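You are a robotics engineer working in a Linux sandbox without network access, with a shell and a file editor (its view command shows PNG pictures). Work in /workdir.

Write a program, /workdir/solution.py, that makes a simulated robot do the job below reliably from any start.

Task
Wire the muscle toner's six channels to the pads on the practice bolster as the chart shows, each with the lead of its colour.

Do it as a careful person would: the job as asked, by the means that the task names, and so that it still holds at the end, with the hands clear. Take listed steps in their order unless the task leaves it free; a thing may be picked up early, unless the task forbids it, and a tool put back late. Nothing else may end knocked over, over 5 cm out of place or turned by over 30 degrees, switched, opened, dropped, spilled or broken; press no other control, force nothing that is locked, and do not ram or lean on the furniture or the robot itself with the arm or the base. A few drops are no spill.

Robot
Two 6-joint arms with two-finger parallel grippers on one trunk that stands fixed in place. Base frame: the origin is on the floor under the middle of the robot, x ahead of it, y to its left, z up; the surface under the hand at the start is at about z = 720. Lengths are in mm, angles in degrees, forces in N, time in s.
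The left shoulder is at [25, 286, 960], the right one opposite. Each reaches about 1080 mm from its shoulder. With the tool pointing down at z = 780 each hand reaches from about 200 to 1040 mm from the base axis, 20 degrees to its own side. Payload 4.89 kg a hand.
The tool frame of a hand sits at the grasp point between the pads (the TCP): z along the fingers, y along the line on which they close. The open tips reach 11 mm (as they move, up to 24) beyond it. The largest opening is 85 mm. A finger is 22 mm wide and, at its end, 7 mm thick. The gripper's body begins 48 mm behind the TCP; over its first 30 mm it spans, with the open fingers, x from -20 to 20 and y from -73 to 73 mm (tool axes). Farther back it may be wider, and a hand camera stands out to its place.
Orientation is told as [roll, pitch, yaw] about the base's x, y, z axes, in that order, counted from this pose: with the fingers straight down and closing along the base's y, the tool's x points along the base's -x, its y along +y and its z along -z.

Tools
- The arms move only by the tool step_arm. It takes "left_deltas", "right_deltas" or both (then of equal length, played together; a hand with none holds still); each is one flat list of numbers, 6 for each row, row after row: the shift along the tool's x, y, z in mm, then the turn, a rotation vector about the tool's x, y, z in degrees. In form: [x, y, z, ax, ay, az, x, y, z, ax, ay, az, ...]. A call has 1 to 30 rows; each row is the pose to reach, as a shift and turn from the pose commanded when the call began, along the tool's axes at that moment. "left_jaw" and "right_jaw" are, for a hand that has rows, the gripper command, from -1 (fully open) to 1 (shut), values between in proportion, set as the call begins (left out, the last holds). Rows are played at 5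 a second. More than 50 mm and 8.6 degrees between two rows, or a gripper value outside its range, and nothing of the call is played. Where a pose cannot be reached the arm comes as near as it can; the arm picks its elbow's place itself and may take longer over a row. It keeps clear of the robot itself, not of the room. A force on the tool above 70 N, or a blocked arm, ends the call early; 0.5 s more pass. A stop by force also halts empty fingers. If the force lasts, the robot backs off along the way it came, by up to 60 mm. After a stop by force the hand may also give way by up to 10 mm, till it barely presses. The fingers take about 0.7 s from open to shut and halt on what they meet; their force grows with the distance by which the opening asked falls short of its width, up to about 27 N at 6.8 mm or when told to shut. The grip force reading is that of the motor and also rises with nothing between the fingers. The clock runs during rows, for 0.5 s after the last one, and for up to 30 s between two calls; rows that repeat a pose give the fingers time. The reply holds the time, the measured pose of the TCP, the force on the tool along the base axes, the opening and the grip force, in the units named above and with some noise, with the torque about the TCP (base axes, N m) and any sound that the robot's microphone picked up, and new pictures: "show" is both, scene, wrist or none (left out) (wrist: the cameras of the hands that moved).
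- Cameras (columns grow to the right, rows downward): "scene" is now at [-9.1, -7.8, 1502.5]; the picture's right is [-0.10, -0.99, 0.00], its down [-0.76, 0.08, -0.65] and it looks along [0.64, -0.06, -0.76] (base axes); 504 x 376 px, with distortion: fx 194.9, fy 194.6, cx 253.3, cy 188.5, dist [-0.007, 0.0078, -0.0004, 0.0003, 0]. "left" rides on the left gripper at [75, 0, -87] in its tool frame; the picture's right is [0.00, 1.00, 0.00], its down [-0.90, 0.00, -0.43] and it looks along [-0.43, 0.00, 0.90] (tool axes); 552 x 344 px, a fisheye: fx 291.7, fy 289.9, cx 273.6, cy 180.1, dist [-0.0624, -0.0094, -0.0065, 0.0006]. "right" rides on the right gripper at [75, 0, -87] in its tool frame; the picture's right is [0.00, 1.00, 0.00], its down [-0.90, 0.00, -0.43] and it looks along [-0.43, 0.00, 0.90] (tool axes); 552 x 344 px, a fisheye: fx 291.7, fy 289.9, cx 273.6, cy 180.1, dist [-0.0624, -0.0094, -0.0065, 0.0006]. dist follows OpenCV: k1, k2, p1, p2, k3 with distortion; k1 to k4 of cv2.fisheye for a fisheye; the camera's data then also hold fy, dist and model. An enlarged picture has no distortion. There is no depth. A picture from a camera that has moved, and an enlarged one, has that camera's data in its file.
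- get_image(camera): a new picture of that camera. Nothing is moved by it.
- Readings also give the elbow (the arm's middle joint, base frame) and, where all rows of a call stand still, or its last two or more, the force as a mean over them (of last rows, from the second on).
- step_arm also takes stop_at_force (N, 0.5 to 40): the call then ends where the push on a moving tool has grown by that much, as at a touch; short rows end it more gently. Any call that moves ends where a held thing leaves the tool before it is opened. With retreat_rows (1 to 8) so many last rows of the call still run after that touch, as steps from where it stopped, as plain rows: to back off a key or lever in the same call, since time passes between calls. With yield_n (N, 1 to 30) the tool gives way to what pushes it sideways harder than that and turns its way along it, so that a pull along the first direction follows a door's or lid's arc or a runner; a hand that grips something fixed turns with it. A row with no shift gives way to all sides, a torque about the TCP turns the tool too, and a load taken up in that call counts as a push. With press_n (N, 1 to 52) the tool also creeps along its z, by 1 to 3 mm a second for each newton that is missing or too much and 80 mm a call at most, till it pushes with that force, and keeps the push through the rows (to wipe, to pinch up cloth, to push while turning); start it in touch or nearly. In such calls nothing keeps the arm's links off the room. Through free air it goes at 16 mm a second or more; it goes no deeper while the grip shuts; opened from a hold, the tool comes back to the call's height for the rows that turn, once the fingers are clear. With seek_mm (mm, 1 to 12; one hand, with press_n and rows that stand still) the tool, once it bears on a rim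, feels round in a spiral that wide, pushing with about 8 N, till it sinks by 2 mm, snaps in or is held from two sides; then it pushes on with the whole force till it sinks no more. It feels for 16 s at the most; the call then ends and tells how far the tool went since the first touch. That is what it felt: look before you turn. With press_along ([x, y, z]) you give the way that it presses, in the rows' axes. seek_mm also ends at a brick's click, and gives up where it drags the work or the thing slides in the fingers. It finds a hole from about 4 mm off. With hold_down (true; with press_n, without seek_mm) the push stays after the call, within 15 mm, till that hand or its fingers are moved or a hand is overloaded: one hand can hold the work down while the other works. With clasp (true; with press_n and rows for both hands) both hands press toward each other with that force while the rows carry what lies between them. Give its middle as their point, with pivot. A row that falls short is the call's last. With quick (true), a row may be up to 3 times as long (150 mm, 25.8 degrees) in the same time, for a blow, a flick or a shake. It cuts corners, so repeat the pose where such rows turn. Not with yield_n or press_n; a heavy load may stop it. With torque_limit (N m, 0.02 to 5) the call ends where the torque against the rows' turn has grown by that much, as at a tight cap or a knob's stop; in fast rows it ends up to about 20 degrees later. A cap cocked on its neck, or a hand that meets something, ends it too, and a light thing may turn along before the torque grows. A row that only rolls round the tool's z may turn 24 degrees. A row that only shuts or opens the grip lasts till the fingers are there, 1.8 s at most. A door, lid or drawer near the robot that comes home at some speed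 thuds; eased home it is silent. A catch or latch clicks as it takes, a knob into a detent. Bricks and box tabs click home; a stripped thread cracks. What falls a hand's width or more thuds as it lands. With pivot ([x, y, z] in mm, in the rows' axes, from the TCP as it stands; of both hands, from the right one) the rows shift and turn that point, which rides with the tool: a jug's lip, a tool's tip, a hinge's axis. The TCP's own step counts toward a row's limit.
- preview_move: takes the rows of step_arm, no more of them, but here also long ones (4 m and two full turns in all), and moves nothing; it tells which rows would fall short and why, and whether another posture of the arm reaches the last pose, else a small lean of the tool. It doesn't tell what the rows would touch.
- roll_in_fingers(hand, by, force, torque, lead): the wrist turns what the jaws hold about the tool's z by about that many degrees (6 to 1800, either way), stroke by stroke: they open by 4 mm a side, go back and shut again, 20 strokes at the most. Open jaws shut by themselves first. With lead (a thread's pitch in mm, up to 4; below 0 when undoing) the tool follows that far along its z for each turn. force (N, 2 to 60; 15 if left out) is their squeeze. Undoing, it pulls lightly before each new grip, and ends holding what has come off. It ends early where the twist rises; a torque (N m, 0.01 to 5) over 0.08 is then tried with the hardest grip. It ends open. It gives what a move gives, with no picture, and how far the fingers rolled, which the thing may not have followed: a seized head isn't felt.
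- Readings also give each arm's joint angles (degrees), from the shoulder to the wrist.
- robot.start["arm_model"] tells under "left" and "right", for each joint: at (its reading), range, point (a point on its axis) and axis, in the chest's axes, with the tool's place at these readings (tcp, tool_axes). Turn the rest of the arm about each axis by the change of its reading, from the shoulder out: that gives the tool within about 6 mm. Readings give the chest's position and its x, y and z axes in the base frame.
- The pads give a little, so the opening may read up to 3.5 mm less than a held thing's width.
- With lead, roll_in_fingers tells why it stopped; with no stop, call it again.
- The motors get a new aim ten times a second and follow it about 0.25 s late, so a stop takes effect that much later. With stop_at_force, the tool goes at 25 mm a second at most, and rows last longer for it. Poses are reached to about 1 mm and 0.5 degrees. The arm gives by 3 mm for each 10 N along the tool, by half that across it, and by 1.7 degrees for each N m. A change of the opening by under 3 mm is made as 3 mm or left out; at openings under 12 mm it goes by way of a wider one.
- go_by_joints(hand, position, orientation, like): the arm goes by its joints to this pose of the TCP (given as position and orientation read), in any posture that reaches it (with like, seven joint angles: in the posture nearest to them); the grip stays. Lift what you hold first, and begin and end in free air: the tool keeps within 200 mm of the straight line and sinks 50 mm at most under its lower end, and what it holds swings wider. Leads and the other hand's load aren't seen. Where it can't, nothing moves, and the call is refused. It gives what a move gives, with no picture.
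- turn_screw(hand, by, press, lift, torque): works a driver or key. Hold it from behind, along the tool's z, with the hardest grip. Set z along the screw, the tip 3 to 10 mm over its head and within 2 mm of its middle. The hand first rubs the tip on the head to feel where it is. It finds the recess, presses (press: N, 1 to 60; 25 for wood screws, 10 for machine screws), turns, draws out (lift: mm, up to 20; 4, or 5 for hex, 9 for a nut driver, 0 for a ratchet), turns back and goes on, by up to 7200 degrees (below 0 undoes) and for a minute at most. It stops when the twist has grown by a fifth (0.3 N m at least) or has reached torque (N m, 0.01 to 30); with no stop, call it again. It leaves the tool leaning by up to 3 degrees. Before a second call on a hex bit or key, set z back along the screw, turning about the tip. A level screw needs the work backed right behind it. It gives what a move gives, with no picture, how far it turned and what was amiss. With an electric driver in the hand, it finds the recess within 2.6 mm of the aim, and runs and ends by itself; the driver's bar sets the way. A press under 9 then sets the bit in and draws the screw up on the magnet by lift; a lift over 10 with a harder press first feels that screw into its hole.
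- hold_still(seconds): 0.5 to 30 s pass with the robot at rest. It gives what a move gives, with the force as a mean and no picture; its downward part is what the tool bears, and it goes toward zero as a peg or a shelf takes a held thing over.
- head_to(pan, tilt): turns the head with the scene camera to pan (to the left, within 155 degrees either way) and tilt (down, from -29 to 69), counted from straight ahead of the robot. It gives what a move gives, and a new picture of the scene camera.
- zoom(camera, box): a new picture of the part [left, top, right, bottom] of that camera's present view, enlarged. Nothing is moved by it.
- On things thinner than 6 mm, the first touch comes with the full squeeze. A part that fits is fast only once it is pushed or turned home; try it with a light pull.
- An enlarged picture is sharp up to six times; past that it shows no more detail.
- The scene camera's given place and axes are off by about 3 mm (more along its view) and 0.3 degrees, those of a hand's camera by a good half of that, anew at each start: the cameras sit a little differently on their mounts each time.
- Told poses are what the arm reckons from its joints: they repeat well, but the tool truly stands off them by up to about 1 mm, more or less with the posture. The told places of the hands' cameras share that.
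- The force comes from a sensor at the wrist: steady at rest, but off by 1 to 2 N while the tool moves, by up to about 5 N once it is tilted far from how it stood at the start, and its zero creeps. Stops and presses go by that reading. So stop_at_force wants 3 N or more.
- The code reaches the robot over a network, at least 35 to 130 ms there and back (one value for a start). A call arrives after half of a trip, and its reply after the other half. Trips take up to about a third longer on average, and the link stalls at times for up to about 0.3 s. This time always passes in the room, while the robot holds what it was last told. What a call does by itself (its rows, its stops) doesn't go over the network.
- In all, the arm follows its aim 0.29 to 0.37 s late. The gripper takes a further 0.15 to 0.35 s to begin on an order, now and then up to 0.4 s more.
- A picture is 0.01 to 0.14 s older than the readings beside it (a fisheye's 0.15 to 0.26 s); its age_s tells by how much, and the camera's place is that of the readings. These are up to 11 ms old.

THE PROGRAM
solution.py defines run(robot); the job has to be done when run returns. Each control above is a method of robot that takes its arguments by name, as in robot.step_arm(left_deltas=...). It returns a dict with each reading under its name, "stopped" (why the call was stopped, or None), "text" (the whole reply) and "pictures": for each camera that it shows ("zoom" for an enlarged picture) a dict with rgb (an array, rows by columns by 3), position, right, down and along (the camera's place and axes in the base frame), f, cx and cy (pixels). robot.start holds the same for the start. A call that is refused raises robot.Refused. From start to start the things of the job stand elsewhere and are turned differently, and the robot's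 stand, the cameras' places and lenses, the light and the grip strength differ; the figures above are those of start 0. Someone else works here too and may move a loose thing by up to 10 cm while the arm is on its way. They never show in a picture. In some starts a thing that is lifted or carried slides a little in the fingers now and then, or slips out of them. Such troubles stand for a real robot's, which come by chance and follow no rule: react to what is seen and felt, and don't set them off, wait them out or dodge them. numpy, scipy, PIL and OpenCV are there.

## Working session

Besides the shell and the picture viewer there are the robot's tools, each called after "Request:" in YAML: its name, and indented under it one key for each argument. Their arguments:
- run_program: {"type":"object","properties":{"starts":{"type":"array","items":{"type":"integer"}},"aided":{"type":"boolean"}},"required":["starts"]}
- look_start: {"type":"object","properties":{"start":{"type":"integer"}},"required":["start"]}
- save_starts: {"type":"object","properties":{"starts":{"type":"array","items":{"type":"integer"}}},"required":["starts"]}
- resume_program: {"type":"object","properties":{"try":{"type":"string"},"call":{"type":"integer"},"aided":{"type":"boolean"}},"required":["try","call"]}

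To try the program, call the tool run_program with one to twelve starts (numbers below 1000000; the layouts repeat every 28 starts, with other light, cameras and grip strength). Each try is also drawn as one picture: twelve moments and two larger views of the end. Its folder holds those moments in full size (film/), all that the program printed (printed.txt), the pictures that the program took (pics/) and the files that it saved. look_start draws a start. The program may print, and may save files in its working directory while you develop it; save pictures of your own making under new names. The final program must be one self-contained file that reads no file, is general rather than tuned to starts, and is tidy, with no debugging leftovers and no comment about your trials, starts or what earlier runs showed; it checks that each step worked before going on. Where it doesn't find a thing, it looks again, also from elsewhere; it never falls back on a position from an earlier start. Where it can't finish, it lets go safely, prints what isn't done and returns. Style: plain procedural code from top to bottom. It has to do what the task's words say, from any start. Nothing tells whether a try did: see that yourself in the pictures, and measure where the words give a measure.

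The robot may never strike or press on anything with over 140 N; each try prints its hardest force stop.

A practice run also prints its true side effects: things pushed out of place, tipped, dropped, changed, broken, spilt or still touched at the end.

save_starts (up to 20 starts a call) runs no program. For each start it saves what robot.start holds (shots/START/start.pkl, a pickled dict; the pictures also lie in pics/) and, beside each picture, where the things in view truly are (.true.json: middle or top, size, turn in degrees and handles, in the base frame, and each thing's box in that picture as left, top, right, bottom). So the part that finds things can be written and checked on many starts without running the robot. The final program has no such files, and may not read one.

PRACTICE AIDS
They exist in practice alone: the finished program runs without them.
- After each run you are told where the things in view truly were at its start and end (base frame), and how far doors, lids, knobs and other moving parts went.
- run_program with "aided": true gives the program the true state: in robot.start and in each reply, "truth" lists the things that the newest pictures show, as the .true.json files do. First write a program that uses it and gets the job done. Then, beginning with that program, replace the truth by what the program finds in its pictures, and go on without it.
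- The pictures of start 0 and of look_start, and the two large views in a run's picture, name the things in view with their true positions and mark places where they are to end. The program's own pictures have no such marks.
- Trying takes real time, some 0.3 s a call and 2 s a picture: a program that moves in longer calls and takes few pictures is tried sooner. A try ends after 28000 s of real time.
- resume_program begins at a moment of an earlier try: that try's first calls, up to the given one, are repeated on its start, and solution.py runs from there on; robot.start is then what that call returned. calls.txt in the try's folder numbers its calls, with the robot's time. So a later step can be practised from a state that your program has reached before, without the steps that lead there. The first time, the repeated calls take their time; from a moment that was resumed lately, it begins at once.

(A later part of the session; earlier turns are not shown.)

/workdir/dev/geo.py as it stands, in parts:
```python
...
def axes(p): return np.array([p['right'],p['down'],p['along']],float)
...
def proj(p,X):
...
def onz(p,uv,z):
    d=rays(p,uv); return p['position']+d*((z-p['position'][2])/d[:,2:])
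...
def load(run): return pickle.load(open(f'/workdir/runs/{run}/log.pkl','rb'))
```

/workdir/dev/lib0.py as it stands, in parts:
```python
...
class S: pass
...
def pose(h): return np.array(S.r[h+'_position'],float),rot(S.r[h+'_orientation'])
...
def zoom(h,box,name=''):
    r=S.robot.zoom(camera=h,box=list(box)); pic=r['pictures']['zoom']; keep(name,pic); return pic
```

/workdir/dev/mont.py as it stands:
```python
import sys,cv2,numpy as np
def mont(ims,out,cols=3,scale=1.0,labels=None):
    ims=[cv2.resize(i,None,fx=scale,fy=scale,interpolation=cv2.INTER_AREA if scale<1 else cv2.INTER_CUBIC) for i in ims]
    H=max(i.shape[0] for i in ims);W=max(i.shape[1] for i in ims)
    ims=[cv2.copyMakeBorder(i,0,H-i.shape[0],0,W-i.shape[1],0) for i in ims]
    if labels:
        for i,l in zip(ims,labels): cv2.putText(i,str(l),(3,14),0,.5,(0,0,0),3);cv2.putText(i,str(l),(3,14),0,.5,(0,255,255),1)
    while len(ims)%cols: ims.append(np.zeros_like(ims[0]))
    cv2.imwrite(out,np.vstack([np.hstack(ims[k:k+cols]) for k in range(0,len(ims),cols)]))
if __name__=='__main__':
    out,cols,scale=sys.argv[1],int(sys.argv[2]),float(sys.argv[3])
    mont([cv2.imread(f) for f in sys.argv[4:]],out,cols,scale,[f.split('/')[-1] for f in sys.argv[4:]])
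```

```bash
cd /workdir; python dev/mont.py v/a.png 3 1 runs/005_start0/pics/*zoom.png; cat runs/005_start0/printed.txt | head -30
```

```text
move left [ 600  400 1000] -> [ 599.6  400.4 1000.2] [-0.1, 0.0, 0.0] F [-0.1, -0.2, 0.0] w 85.0 j [-12.3, 7.7, 0.0, 103.1, 110.7, 89.9, -12.3] None
move right [471. -65. 920.] -> [470.4 -64.7 920.3] [0.0, -0.2, 101.8] F [0.4, -0.5, 0.1] w 30.1 j [26.5, 13.0, 0.0, 109.6, 122.7, 89.8, -75.3] None
move right [512.7  24.1 780. ] -> [513.   23.3 779.6] [-0.1, 0.2, 102.3] F [0.0, -0.3, 0.0] w 30.1 j [32.3, 35.8, 0.0, 100.4, 136.2, 90.2, -70.0] None
move right [521. -15. 765.] -> [520.9 -14.9 765.6] [0.3, 0.0, 101.8] F [-0.2, 0.6, 0.0] w 30.1 j [28.6, 35.4, 0.0, 104.2, 139.3, 89.9, -73.1] None
move right [521. -15. 735.] -> [521.  -14.6 743.2] [0.0, 0.2, 101.8] F [0.1, -0.2, 1.5] w 30.4 j [28.8, 37.8, 0.0, 104.7, 142.4, 90.2, -73.0] stopped in row 10 (right hand): the force on the tool changed by as much as was asked; the commanded pose now lies on the row's line, as far along as the tool got
time: 11.7
left_position: [599.6, 399.9, 1000.1]
left_orientation: [0.0, 0.0, 0.0]
left_wrist_force: [0.0, -0.6, 0.1]
left_moment: [0.07, 0.0, 0.01]
left_gripper_width: 85.0
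left_grasp_force: 0.0
left_joint angles: [-12.3, 7.7, 0.0, 103.1, 110.7, 90.0, -12.2]
left_elbow: [117.1, 425.0, 1381.0]
right_position: [521.0, -14.6, 743.2]
right_orientation: [0.0, 0.2, 101.8]
right_wrist_force: [0.1, -0.2, 1.5]
right_moment: [0.03, 0.03, 0.01]
right_gripper_width: 30.4
right_grasp_force: 0.8
right_joint angles: [28.8, 37.8, 0.0, 104.7, 142.4, 90.2, -73.0]
right_elbow: [284.9, -288.9, 1295.9]
right joints allow a turn about the tool's z of: [240.0, -100.0]
chest position: [0.2, 0.0, 960.0]
chest axes: [[1.0, 0.0, 0.0], [0.0, 1.0, 0.0], [0.0, 0.0, 1.0]]
head pan, tilt: [-5.8, 49.7]
stopped in row 10 (right hand): the force on the tool changed by as much as was asked; the commanded pose now lies on the row's line, as far along as the tool got
move right [521.  -14.6 745.7] -> [520.9 -14.7 745.1] [-0.2, -0.3, 102.3] F [-0.1, 0.1, -0.3] w 30.4 j [28.6, 37.4, 0.0, 105.0, 142.7, 89.8, -73.7] None
jaw 0 11.9 26.9 [-0.2, -0.2, 0.1] [520.8, -14.7, 745.1]
move right [521. -15. 840.] -> [520.9 -15.2 840.2] [0.2, -0.1, 101.8] F [0.0, 0.0, -0.6] w 11.9 j [28.6, 28.0, 0.0, 102.1, 130.0, 89.9, -73.1] None
```

View /workdir/v/a.png

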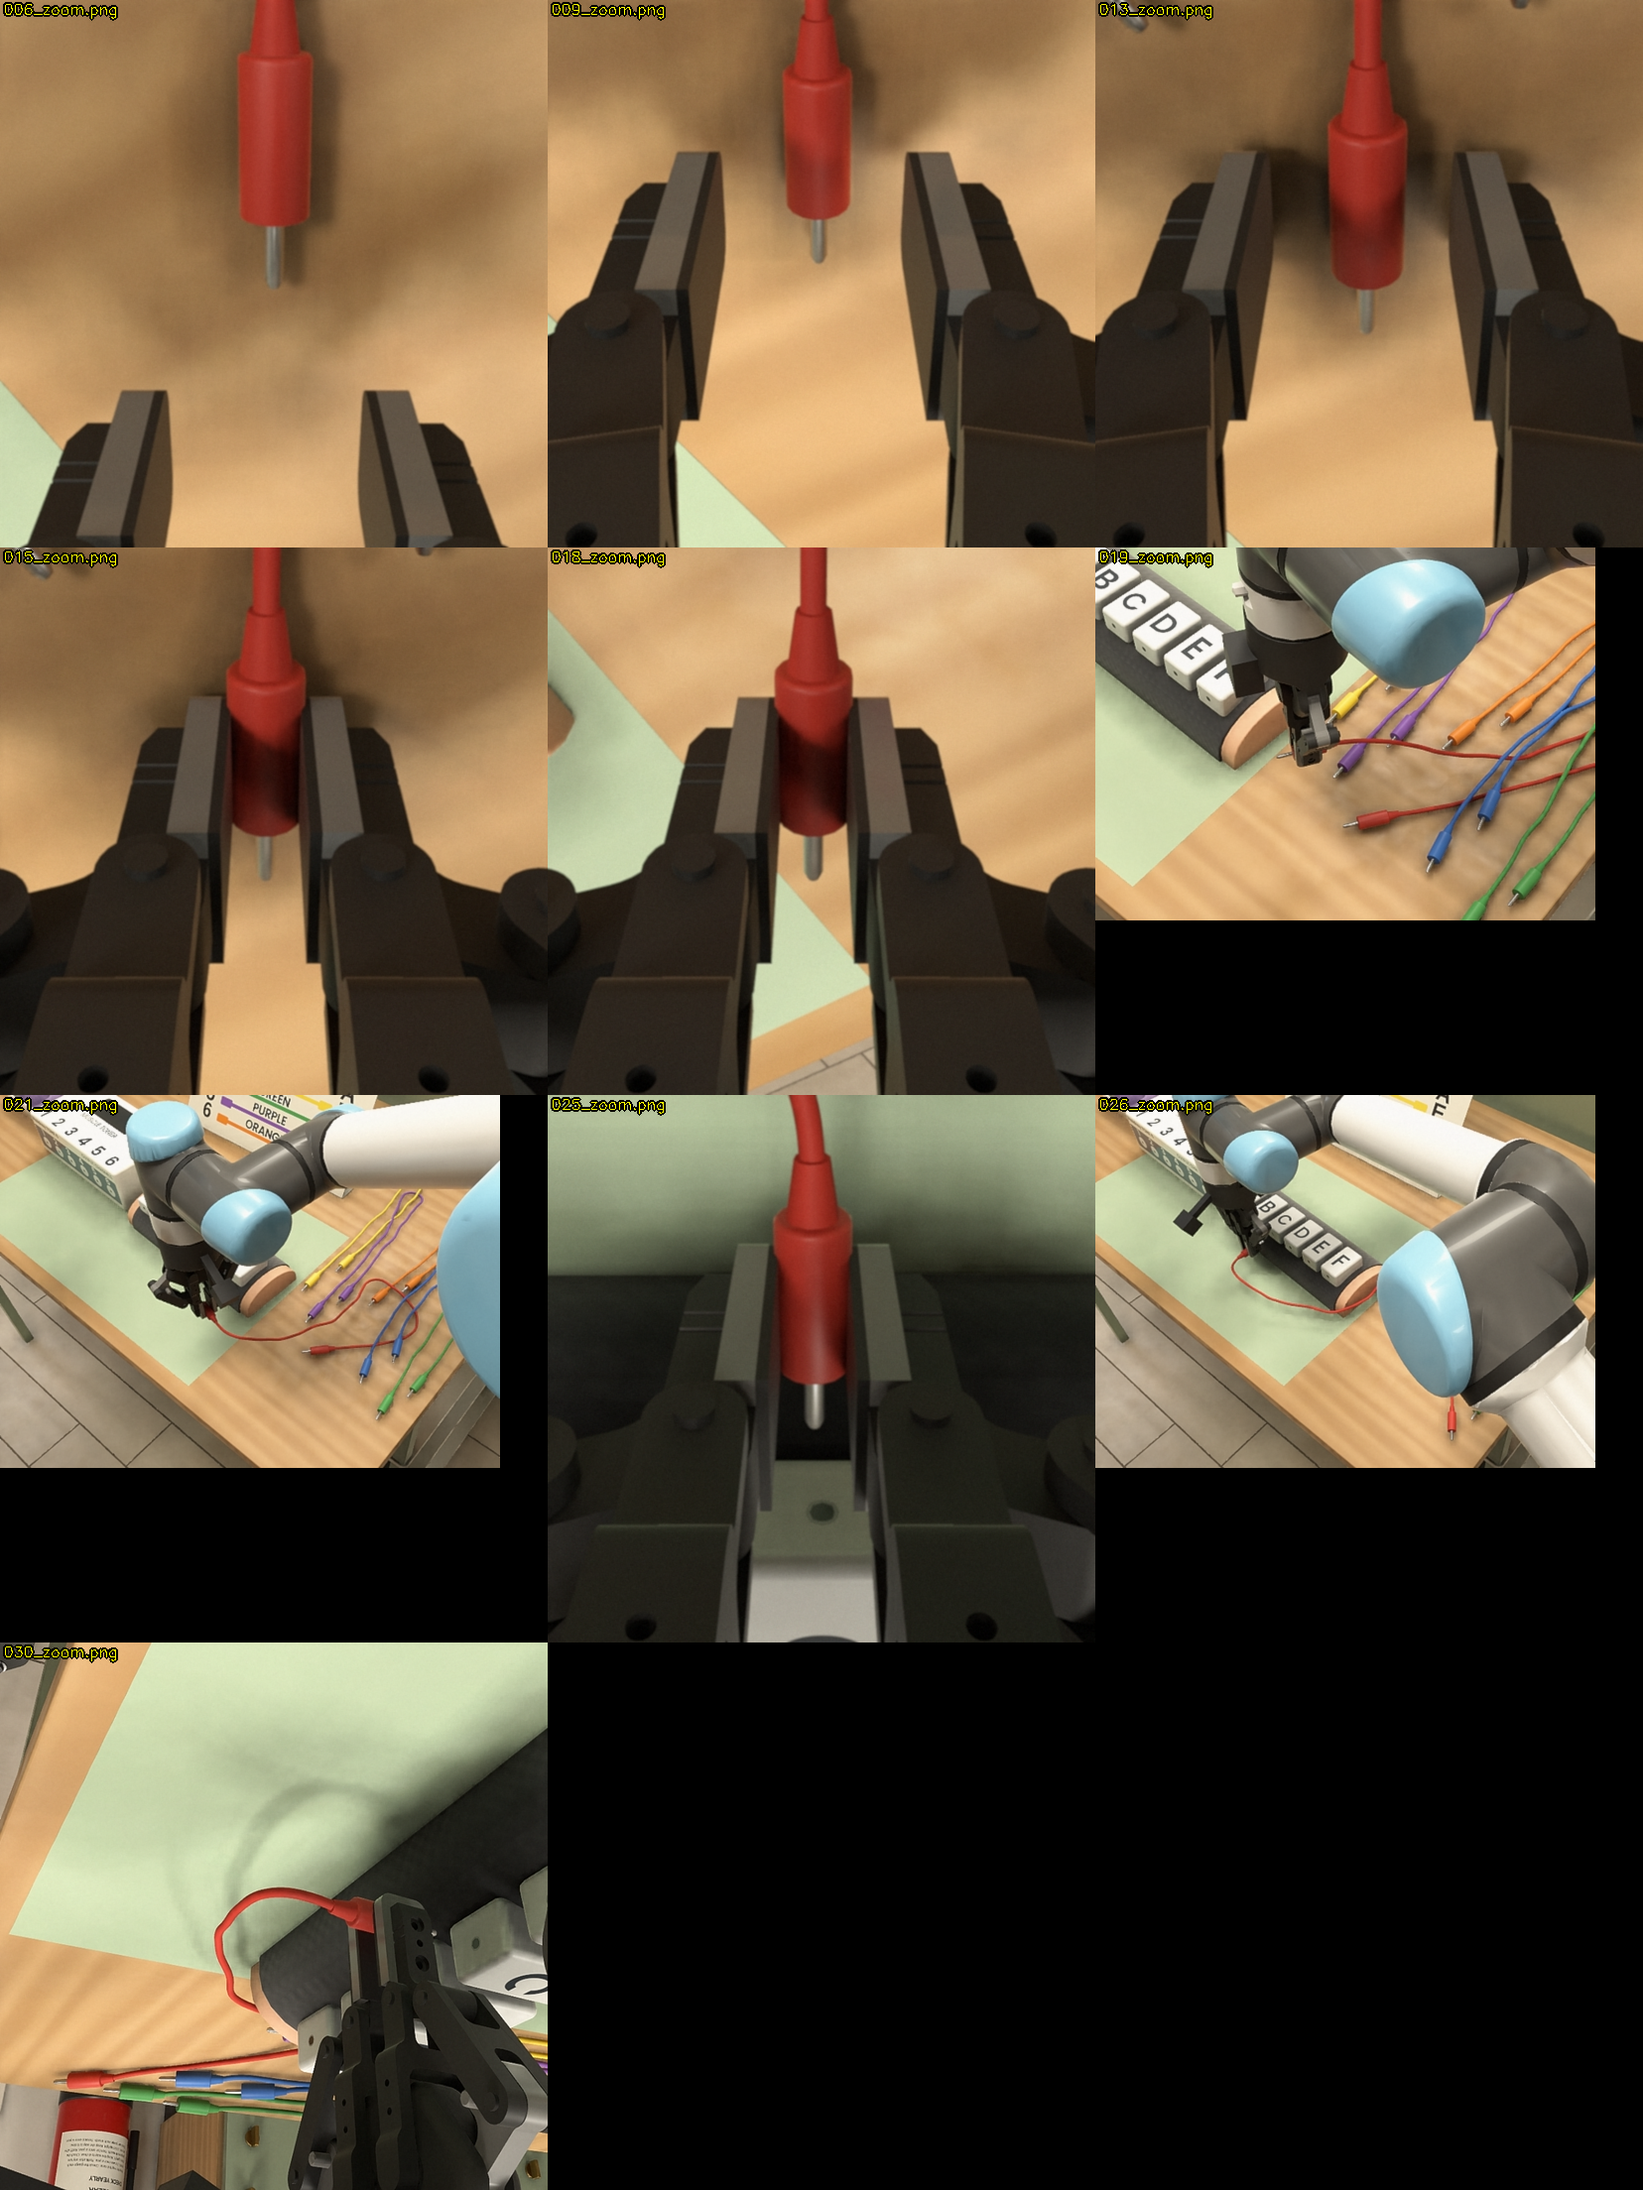

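```bash
cd /workdir/dev; cat ../runs/005_start0/calls.txt | tail -8; python - <<'E'
from geo import *
from scipy.spatial.transform import Rotation as Rot
np.set_printoptions(precision=1,suppress=True,legacy='1.25')
L=load('005_start0'); P=[l[1] for l in L]
p=P[1]; print(p['f'],p['cx'],p['cy'])
X=onz(p,[(277,290),(277,226),(277,54),(241,56),(316,56),(243,222),(312,222),(269,250),(284,250)],726)
print(X, np.linalg.norm(X-X[0],axis=1), np.linalg.norm(X[3]-X[4]),np.linalg.norm(X[5]-X[6]),np.linalg.norm(X[7]-X[8]))
p=P[4]
X=onz(p,[(1378-1104,335),(1378-1104,65),(1339-1104,125),(1418-1104,125),(1343-1104,280),(1414-1104,280),(1365-1104,30),(1392-1104,30)],726)
print(X, np.linalg.norm(X-X[0],axis=1))
for l in L:
    r=l[2]
    for h in ['left','right']:
        R=Rot.from_euler('xyz',r[h+'_orientation'],degrees=True).as_matrix()@np.diag([-1.,1,-1])
        d=R.T@(l[1]['position']-r[h+'_position'])
        if np.linalg.norm(d)<130: print(h,d,np.round(1000*(R.T@axes(l[1]).T).T).ravel())
E
cat > e4.py <<'E'
def unit(a): return np.array([np.cos(np.radians(a)),np.sin(np.radians(a)),0])
def jaw(h,w,n=4):
    S.r=S.robot.step_arm(**{h+'_deltas':[0.]*6*n,h+'_jaw':1-2*w/85})
    print('jaw',w,S.r[h+'_gripper_width'],S.r[h+'_grasp_force'],S.r[h+'_wrist_force'],S.r[h+'_position'])
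def run(robot):
    S.robot=robot; S.r=robot.start
    h='right'
    def st(rows,**k):
        S.r=robot.step_arm(right_deltas=[float(v) for r in rows for v in list(r)+[0]*(6-len(r))],**k)
        r=S.r;print(rows[-1],k,'->',r['time'],r['right_position'],r['right_orientation'],r['right_wrist_force'],r['right_moment'],r['right_gripper_width'],r['stopped'],[l for l in r['text'].split('\n')[19:]])
    st([[-12,1.3,0]])
    zoom('right',[230,220,320,310])
    st([[-i,0,0] for i in range(2,22,2)],stop_at_force=4)
    zoom('right',[230,220,320,310]); zoom('left',[190,150,360,320])
    for k in range(8):
        st([[-2,0,0]]*2)
    zoom('right',[230,220,320,310]); zoom('left',[190,150,360,320])
E
cat lib0.py e4.py > ../solution.py
```

```text
18 20.1 s zoom
19 23.1 s step_arm
20 24.2 s step_arm
21 24.3 s zoom
22 24.4 s zoom
23 28.2 s step_arm
24 28.3 s get_image
25 28.4 s zoom
867.9 270.9 328.3
[[515.3   8.  726. ]
 [517.8  -3.5 726. ]
 [523.9 -31.  726. ]
 [529.3 -29.6 726. ]
 [517.8 -32.  726. ]
 [523.6  -3.  726. ]
 [512.1  -5.5 726. ]
 [518.2   1.  726. ]
 [515.7   0.5 726. ]] [ 0.  11.8 40.  40.1 40.2 13.8 13.9  7.6  7.6] 11.745037962399174 11.731204522436085 2.587660865975332
[[515.6   6.2 726. ]
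 [526.3 -42.3 726. ]
 [529.8 -31.7 726. ]
 [518.5 -34.2 726. ]
 [523.6  -3.8 726. ]
 [512.4  -6.3 726. ]
 [529.2 -47.2 726. ]
 [525.5 -48.  726. ]] [ 0.  49.7 40.5 40.5 12.9 13.  55.1 55.1]
right [ 75.   -0.1 -87.1] [  -1. 1000.   -1. -902.   -1. -431. -431.    1.  902.]
right [ 75.1  -0.  -87.2] [  -1. 1000.   -1. -902.   -1. -431. -431.    0.  902.]
right [ 75.1   0.1 -87.4] [  -1. 1000.   -2. -902.   -2. -432. -432.    1.  902.]
right [ 75.    0.1 -87.4] [  -1. 1000.   -2. -902.   -2. -431. -431.    1.  902.]
right [ 75.2   0.2 -87.8] [  -1. 1000.   -1. -902.   -1. -432. -432.    0.  902.]
right [ 75.1   0.1 -87.8] [  -1. 1000.   -1. -902.   -1. -431. -431.    0.  902.]
right [ 74.8  -0.1 -87.4] [  -1. 1000.   -1. -902.   -1. -431. -431.    0.  902.]
right [ 74.9   0.3 -87.6] [  -1. 1000.    1. -904.   -0. -428. -428.   -2.  904.]
left [ 75.9  -0.7 -88.8] [   0. 1000.    1. -903.    1. -430. -430.   -1.  903.]
left [ 76.1  -0.9 -88.8] [   1. 1000.    1. -903.    1. -431. -430.   -0.  903.]
```

Request:
resume_program:
  try: "runs/005_start0"
  call: 23
  aided: true

```text
start 0: the program ran to its end; ended at 41 s after 15 calls; force stops 0; side effects: toner red lead a is still touched; picture: runs/006_start0/film.png
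truly, at the start (base frame, mm): red toner lead middle [550.0, -215.0, 724.0]; red toner plug middle [521.0, -15.0, 726.0], turned 12.0 degrees; red toner plug middle [512.0, -80.0, 726.0], turned 12.0 degrees; blue toner lead middle [615.0, -268.0, 723.0]; blue toner plug middle [473.0, -125.0, 726.0], turned 58.0 degrees; blue toner plug middle [512.0, -175.0, 726.0], turned 58.0 degrees; yellow toner lead middle [786.0, -203.0, 723.0]; yellow toner plug middle [643.0, -56.0, 726.0], turned 48.0 degrees; yellow toner plug middle [679.0, -118.0, 726.0], turned 44.0 degrees; green toner lead middle [546.0, -281.0, 723.0]; green toner plug middle [406.0, -143.0, 726.0], turned 45.0 degrees; green toner plug middle [431.0, -193.0, 726.0], turned 45.0 degrees; purple toner lead middle [727.0, -190.0, 723.0]; purple toner plug middle [579.0, -56.0, 726.0], turned 49.0 degrees; purple toner plug middle [609.0, -109.0, 726.0], turned 50.0 degrees; orange toner lead middle [720.0, -325.0, 722.0]
truly, at the end (base frame, mm): red toner lead middle [580.0, 16.0, 740.0]; red toner plug middle [717.0, 173.0, 776.0], turned -139.0 degrees; red toner plug middle [379.0, -96.0, 726.0], turned 81.0 degrees; blue toner lead middle [612.0, -253.0, 723.0]; blue toner plug middle [462.0, -123.0, 726.0], turned 67.0 degrees; blue toner plug middle [500.0, -172.0, 726.0], turned 70.0 degrees; yellow toner lead middle [786.0, -203.0, 723.0]; yellow toner plug middle [643.0, -57.0, 726.0], turned 48.0 degrees; yellow toner plug middle [678.0, -118.0, 726.0], turned 44.0 degrees; green toner lead middle [547.0, -276.0, 722.0]; green toner plug middle [402.0, -140.0, 726.0], turned 52.0 degrees; green toner plug middle [431.0, -193.0, 726.0], turned 45.0 degrees; purple toner lead middle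 [727.0, -190.0, 723.0]; purple toner plug middle [578.0, -55.0, 726.0], turned 49.0 degrees; purple toner plug middle [609.0, -109.0, 726.0], turned 50.0 degrees; orange toner lead middle [718.0, -315.0, 722.0]
.1] [-0.1, 0.0, -48.7] [0.0, 0.0, -0.1] [-0.01, 0.02, 0.0] 12.2 None ['chest axes: [[1.0, 0.0, 0.0], [0.0, 1.0, 0.0], [0.0, 0.0, 1.0]]', 'head pan, tilt: [-5.8, 49.7]']
[-20, 0, 0] {'stop_at_force': 4} -> 31.6 [713.5, 176.3, 794.8] [-0.1, 0.0, -48.7] [0.3, 0.4, -0.2] [-0.05, 0.01, 0.02] 11.9 stopped in row 9 (right hand): the force on the tool changed by as much as was asked; the commanded pose now lies on the row's line, as far along as the tool got ['chest axes: [[1.0, 0.0, 0.0], [0.0, 1.0, 0.0], [0.0, 0.0, 1.0]]', 'head pan, tilt: [-5.8, 49.7]', "stopped in row 9 (right hand): the force on the tool changed by as much as was asked; the commanded pose now lies on the row's line, as far along as the tool got"]
[-2, 0, 0] {} -> 33.1 [713.6, 176.3, 794.8] [-0.1, 0.2, -48.7] [-2.0, 2.7, 0.0] [-0.03, -0.01, 0.02] 11.9 None ['chest axes: [[1.0, 0.0, 0.0], [0.0, 1.0, -0.0001], [0.0, 0.0001, 1.0]]', 'head pan, tilt: [-5.8, 49.7]']
[-2, 0, 0] {} -> 34.2 [713.6, 176.2, 794.9] [-0.1, 0.4, -48.6] [-3.7, 5.1, -0.4] [0.03, 0.03, 0.03] 11.9 None ['chest axes: [[1.0, 0.0, 0.0001], [0.0, 1.0, -0.0001], [-0.0001, 0.0001, 1.0]]', 'head pan, tilt: [-5.8, 49.7]']
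[-2, 0, 0] {} -> 35.4 [715.5, 174.3, 795.0] [0.0, 0.3, -48.6] [-3.5, 5.3, 1.6] [0.02, 0.03, 0.02] 11.9 None ['chest axes: [[1.0, 0.0, 0.0001], [0.0, 1.0, -0.0001], [-0.0001, 0.0001, 1.0]]', 'head pan, tilt: [-5.8, 49.7]']
[-2, 0, 0] {} -> 36.5 [715.9, 173.9, 795.0] [-0.1, 0.4, -48.6] [-5.0, 6.2, 1.8] [0.06, 0.05, 0.0] 11.9 None ['chest axes: [[1.0, 0.0, 0.0002], [0.0, 1.0, -0.0001], [-0.0002, 0.0001, 1.0]]', 'head pan, tilt: [-5.8, 49.7]']
[-2, 0, 0] {} -> 37.7 [716.2, 173.4, 795.2] [-0.1, 0.5, -48.6] [-6.7, 8.4, 1.9] [0.11, 0.09, 0.02] 11.9 None ['chest axes: [[1.0, 0.0, 0.0002], [0.0, 1.0, -0.0002], [-0.0002, 0.0002, 1.0]]', 'head pan, tilt: [-5.8, 49.7]']
[-2, 0, 0] {} -> 38.8 [716.7, 172.9, 795.2] [-0.1, 0.7, -48.5] [-8.6, 11.4, 2.0] [0.14, 0.16, 0.02] 11.9 None ['chest axes: [[1.0, 0.0, 0.0002], [0.0, 1.0, -0.0002], [-0.0002, 0.0002, 1.0]]', 'head pan, tilt: [-5.8, 49.7]']
[-2, 0, 0] {} -> 40.0 [717.0, 172.4, 795.2] [0.0, 0.8, -48.5] [-9.9, 13.2, 1.7] [0.21, 0.19, 0.01] 11.9 None ['chest axes: [[1.0, 0.0, 0.0003], [0.0, 1.0, -0.0003], [-0.0003, 0.0003, 1.0]]', 'head pan, tilt: [-5.8, 49.7]']
[-2, 0, 0] {} -> 41.1 [717.4, 171.9, 795.2] [0.0, 1.0, -48.4] [-12.0, 16.0, 1.9] [0.28, 0.24, 0.03] 11.9 None ['chest axes: [[1.0, 0.0, 0.0003], [0.0, 1.0, -0.0003], [-0.0003, 0.0003, 1.0]]', 'head pan, tilt: [-5.8, 49.7]']
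```

```bash
cd /workdir; python dev/mont.py v/a.png 3 0.8 runs/006_start0/pics/*zoom.png; cut -c1-200 runs/006_start0/printed.txt | head -3; ls runs/006_start0/pics/; grep -i -c click runs/006_start0/printed.txt
```

```text
[-12, 1.3, 0] {} -> 29.2 [704.7, 185.6, 794.1] [-0.1, 0.0, -48.7] [0.0, 0.0, -0.1] [-0.01, 0.02, 0.0] 12.2 None ['chest axes: [[1.0, 0.0, 0.0], [0.0, 1.0, 0.0], [0.0, 0.0, 1.0]]', 'head pan, tilt: [-5
[-20, 0, 0] {'stop_at_force': 4} -> 31.6 [713.5, 176.3, 794.8] [-0.1, 0.0, -48.7] [0.3, 0.4, -0.2] [-0.05, 0.01, 0.02] 11.9 stopped in row 9 (right hand): the force on the tool changed by as much as w
[-2, 0, 0] {} -> 33.1 [713.6, 176.3, 794.8] [-0.1, 0.2, -48.7] [-2.0, 2.7, 0.0] [-0.03, -0.01, 0.02] 11.9 None ['chest axes: [[1.0, 0.0, 0.0], [0.0, 1.0, -0.0001], [0.0, 0.0001, 1.0]]', 'head pan, til
031_zoom.json
031_zoom.png
033_zoom.json
033_zoom.png
034_zoom.json
034_zoom.png
045_zoom.json
045_zoom.png
046_zoom.json
046_zoom.png
0
```

View /workdir/v/a.png

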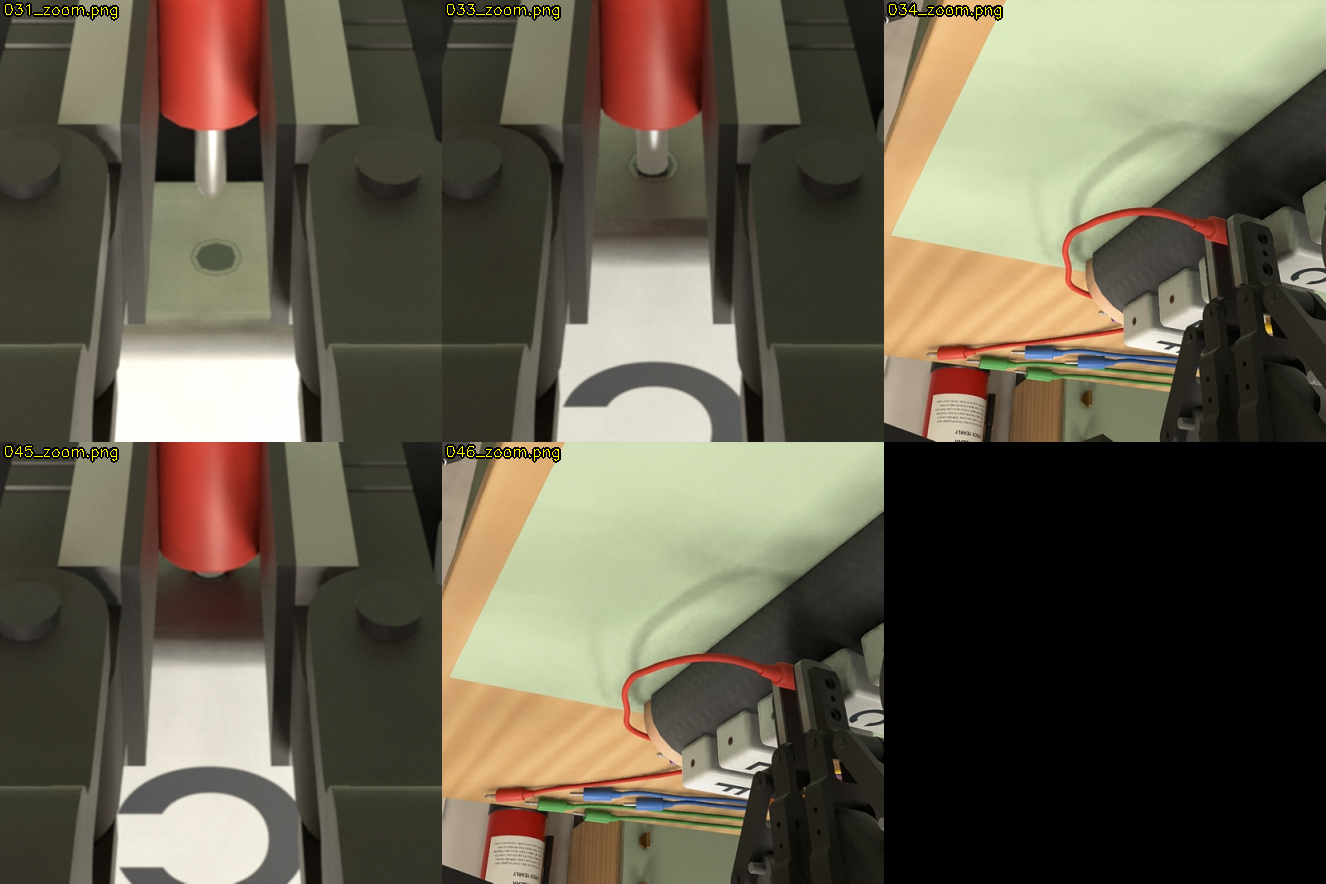

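```bash
cd /workdir/dev; cat > e4.py <<'E'
def unit(a): return np.array([np.cos(np.radians(a)),np.sin(np.radians(a)),0])
def run(robot):
    S.robot=robot; S.r=robot.start
    H=np.array([725.6,160.3,774.9]);a=unit(-48.6); S.cmd=0
    def st(rows,**k):
        S.r=robot.step_arm(right_deltas=[float(v) for r in rows for v in list(r)+[0]*(6-len(r))],**k)
        r=S.r;p,R=pose('right');S.cmd-=rows[-1][0]; f=np.array(r['right_wrist_force'])
        ex=[l for l in r['text'].split('\n') if not l.startswith(('left','right','chest','head','time'))]
        print('cmd %.1f s %.2f z %.1f F %.1f Fz %.1f'%(S.cmd,(p+R[:,2]*19-H)@a,p[2],f@a,f[2]),r['right_orientation'][1],r['right_gripper_width'],ex,[k for k in r if 'sound' in k])
    st([[-20,1.3,0]])
    for k in range(10): st([[-1.5,0,0]]*2)
    for k in range(4): st([[-3,0,0]]*2)
    zoom('right',[250,235,300,285])
    st([[12,0,0]]*2)
    zoom('right',[250,235,300,285])
    for k in range(12): st([[1.5,0,0]]*2)
    zoom('right',[250,235,300,285])
E
cat lib0.py e4.py > ../solution.py
```

```text
(no output)
```

Request:
resume_program:
  try: "runs/005_start0"
  call: 23

```text
start 0: the program ran to its end; ended at 61 s after 31 calls; force stops 0; side effects: toner red lead a is still touched; picture: runs/007_start0/film.png
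truly, at the start (base frame, mm): red toner lead middle [550.0, -215.0, 724.0]; red toner plug middle [521.0, -15.0, 726.0], turned 12.0 degrees; red toner plug middle [512.0, -80.0, 726.0], turned 12.0 degrees; blue toner lead middle [615.0, -268.0, 723.0]; blue toner plug middle [473.0, -125.0, 726.0], turned 58.0 degrees; blue toner plug middle [512.0, -175.0, 726.0], turned 58.0 degrees; yellow toner lead middle [786.0, -203.0, 723.0]; yellow toner plug middle [643.0, -56.0, 726.0], turned 48.0 degrees; yellow toner plug middle [679.0, -118.0, 726.0], turned 44.0 degrees; green toner lead middle [546.0, -281.0, 723.0]; green toner plug middle [406.0, -143.0, 726.0], turned 45.0 degrees; green toner plug middle [431.0, -193.0, 726.0], turned 45.0 degrees; purple toner lead middle [727.0, -190.0, 723.0]; purple toner plug middle [579.0, -56.0, 726.0], turned 49.0 degrees; purple toner plug middle [609.0, -109.0, 726.0], turned 50.0 degrees; orange toner lead middle [720.0, -325.0, 722.0]
truly, at the end (base frame, mm): red toner lead middle [579.0, 17.0, 739.0]; red toner plug middle [713.0, 177.0, 776.0], turned -139.0 degrees; red toner plug middle [379.0, -96.0, 726.0], turned 81.0 degrees; blue toner lead middle [612.0, -253.0, 723.0]; blue toner plug middle [462.0, -123.0, 726.0], turned 67.0 degrees; blue toner plug middle [500.0, -172.0, 726.0], turned 70.0 degrees; yellow toner lead middle [786.0, -203.0, 723.0]; yellow toner plug middle [643.0, -57.0, 726.0], turned 48.0 degrees; yellow toner plug middle [678.0, -118.0, 726.0], turned 44.0 degrees; green toner lead middle [547.0, -276.0, 722.0]; green toner plug middle [402.0, -140.0, 726.0], turned 52.0 degrees; green toner plug middle [431.0, -193.0, 726.0], turned 45.0 degrees; purple toner lead middle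 [727.0, -190.0, 723.0]; purple toner plug middle [578.0, -55.0, 726.0], turned 49.0 degrees; purple toner plug middle [609.0, -109.0, 726.0], turned 50.0 degrees; orange toner lead middle [718.0, -315.0, 722.0]
cmd 20.0 s -24.29 z 794.2 F -0.1 Fz -0.2 0.1 12.2 [] []
cmd 21.5 s -23.04 z 794.4 F -0.5 Fz -0.3 0.0 12.2 [] []
cmd 23.0 s -21.99 z 794.9 F -2.0 Fz 0.6 0.0 11.9 [] []
cmd 24.5 s -21.32 z 795.0 F -3.3 Fz 0.7 0.1 11.9 [] []
cmd 26.0 s -20.54 z 795.0 F -5.4 Fz 0.7 0.3 11.9 [] []
cmd 27.5 s -20.20 z 794.9 F -6.7 Fz 2.0 0.3 11.9 [] []
cmd 29.0 s -19.35 z 794.8 F -8.9 Fz 1.1 0.4 11.9 [] []
cmd 30.5 s -16.71 z 795.2 F -7.2 Fz 2.0 0.3 11.9 [] []
cmd 32.0 s -16.32 z 795.2 F -9.3 Fz 2.3 0.4 11.9 [] []
cmd 33.5 s -15.80 z 795.1 F -11.9 Fz 2.2 0.5 11.9 [] []
cmd 35.0 s -15.69 z 795.2 F -12.8 Fz 2.3 0.6 11.9 [] []
cmd 38.0 s -14.96 z 795.2 F -17.5 Fz 2.4 0.8 11.9 [] []
cmd 41.0 s -11.69 z 795.4 F -17.4 Fz 2.4 0.8 11.9 ['heard: snap'] []
cmd 44.0 s -10.33 z 795.5 F -20.2 Fz 2.3 0.9 11.9 [] []
cmd 47.0 s -3.05 z 794.9 F -12.7 Fz 1.9 0.4 11.9 [] []
cmd 35.0 s -3.15 z 794.6 F 12.3 Fz -0.5 -0.6 11.9 [] []
cmd 33.5 s -4.47 z 794.7 F 12.6 Fz -0.4 -0.7 11.9 [] []
cmd 32.0 s -5.73 z 794.5 F 13.3 Fz 0.0 -0.7 11.9 [] []
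cmd 30.5 s -7.21 z 794.5 F 13.9 Fz 0.3 -0.7 11.9 [] []
cmd 29.0 s -8.84 z 794.5 F 12.8 Fz 1.1 -0.7 11.9 [] []
cmd 27.5 s -10.16 z 794.5 F 13.5 Fz 0.6 -0.8 11.9 [] []
cmd 26.0 s -11.26 z 794.7 F 14.0 Fz 0.7 -0.7 11.9 [] []
cmd 24.5 s -12.39 z 794.5 F 14.3 Fz 0.6 -0.7 11.9 [] []
cmd 23.0 s -12.42 z 794.5 F 16.3 Fz 0.2 -0.8 11.9 [] []
cmd 21.5 s -14.99 z 794.5 F 14.0 Fz 0.5 -0.7 11.9 [] []
cmd 20.0 s -17.61 z 794.3 F 13.6 Fz 0.7 -0.7 11.9 [] []
cmd 18.5 s -17.61 z 794.3 F 16.8 Fz 0.4 -0.7 11.9 [] []
cmd 17.0 s -20.32 z 794.5 F 14.0 Fz 0.9 -0.7 12.2 [] []
```

```bash
cd /workdir; python dev/mont.py v/a.png 3 0.8 runs/007_start0/pics/*zoom.png; cat runs/007_start0/printed.txt
```

```text
cmd 20.0 s -24.29 z 794.2 F -0.1 Fz -0.2 0.1 12.2 [] []
cmd 21.5 s -23.04 z 794.4 F -0.5 Fz -0.3 0.0 12.2 [] []
cmd 23.0 s -21.99 z 794.9 F -2.0 Fz 0.6 0.0 11.9 [] []
cmd 24.5 s -21.32 z 795.0 F -3.3 Fz 0.7 0.1 11.9 [] []
cmd 26.0 s -20.54 z 795.0 F -5.4 Fz 0.7 0.3 11.9 [] []
cmd 27.5 s -20.20 z 794.9 F -6.7 Fz 2.0 0.3 11.9 [] []
cmd 29.0 s -19.35 z 794.8 F -8.9 Fz 1.1 0.4 11.9 [] []
cmd 30.5 s -16.71 z 795.2 F -7.2 Fz 2.0 0.3 11.9 [] []
cmd 32.0 s -16.32 z 795.2 F -9.3 Fz 2.3 0.4 11.9 [] []
cmd 33.5 s -15.80 z 795.1 F -11.9 Fz 2.2 0.5 11.9 [] []
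cmd 35.0 s -15.69 z 795.2 F -12.8 Fz 2.3 0.6 11.9 [] []
cmd 38.0 s -14.96 z 795.2 F -17.5 Fz 2.4 0.8 11.9 [] []
cmd 41.0 s -11.69 z 795.4 F -17.4 Fz 2.4 0.8 11.9 ['heard: snap'] []
cmd 44.0 s -10.33 z 795.5 F -20.2 Fz 2.3 0.9 11.9 [] []
cmd 47.0 s -3.05 z 794.9 F -12.7 Fz 1.9 0.4 11.9 [] []
cmd 35.0 s -3.15 z 794.6 F 12.3 Fz -0.5 -0.6 11.9 [] []
cmd 33.5 s -4.47 z 794.7 F 12.6 Fz -0.4 -0.7 11.9 [] []
cmd 32.0 s -5.73 z 794.5 F 13.3 Fz 0.0 -0.7 11.9 [] []
cmd 30.5 s -7.21 z 794.5 F 13.9 Fz 0.3 -0.7 11.9 [] []
cmd 29.0 s -8.84 z 794.5 F 12.8 Fz 1.1 -0.7 11.9 [] []
cmd 27.5 s -10.16 z 794.5 F 13.5 Fz 0.6 -0.8 11.9 [] []
cmd 26.0 s -11.26 z 794.7 F 14.0 Fz 0.7 -0.7 11.9 [] []
cmd 24.5 s -12.39 z 794.5 F 14.3 Fz 0.6 -0.7 11.9 [] []
cmd 23.0 s -12.42 z 794.5 F 16.3 Fz 0.2 -0.8 11.9 [] []
cmd 21.5 s -14.99 z 794.5 F 14.0 Fz 0.5 -0.7 11.9 [] []
cmd 20.0 s -17.61 z 794.3 F 13.6 Fz 0.7 -0.7 11.9 [] []
cmd 18.5 s -17.61 z 794.3 F 16.8 Fz 0.4 -0.7 11.9 [] []
cmd 17.0 s -20.32 z 794.5 F 14.0 Fz 0.9 -0.7 12.2 [] []
```

View /workdir/v/a.png

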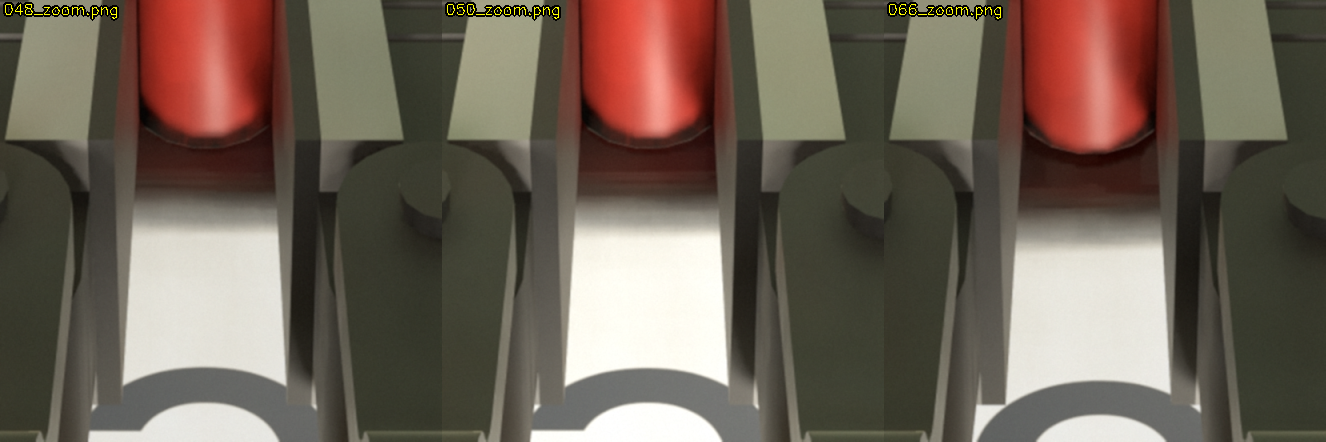

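```bash
cd /workdir/dev; python - <<'E'
from geo import *
import json
from mont import mont
ims=[]
for s in range(20):
    d=pickle.load(open(f'../shots/{s}/start.pkl','rb')); p=d['pictures']['scene']
    xs=np.arange(1400,200,-3.);ys=np.arange(900,-700,-3.)
    X=np.stack(np.broadcast_arrays(xs[:,None],ys[None],720.),-1)
    m=proj(p,X).astype(np.float32)
    im=cv2.remap(p['rgb'],m[...,0],m[...,1],cv2.INTER_CUBIC)[:,:,::-1].copy()
    for x in range(400,1400,200): cv2.line(im,(0,int((1400-x)/3)),(12,int((1400-x)/3)),(0,0,255))
    for y in (420,-420): cv2.circle(im,(int((900-y)/3),int((1400-60)/3)),int(930/3),(255,0,0),1)
    ims.append(im)
mont(ims,'../v/a.png',4,0.9,list(range(20)))
E
```

```text
(no output)
```

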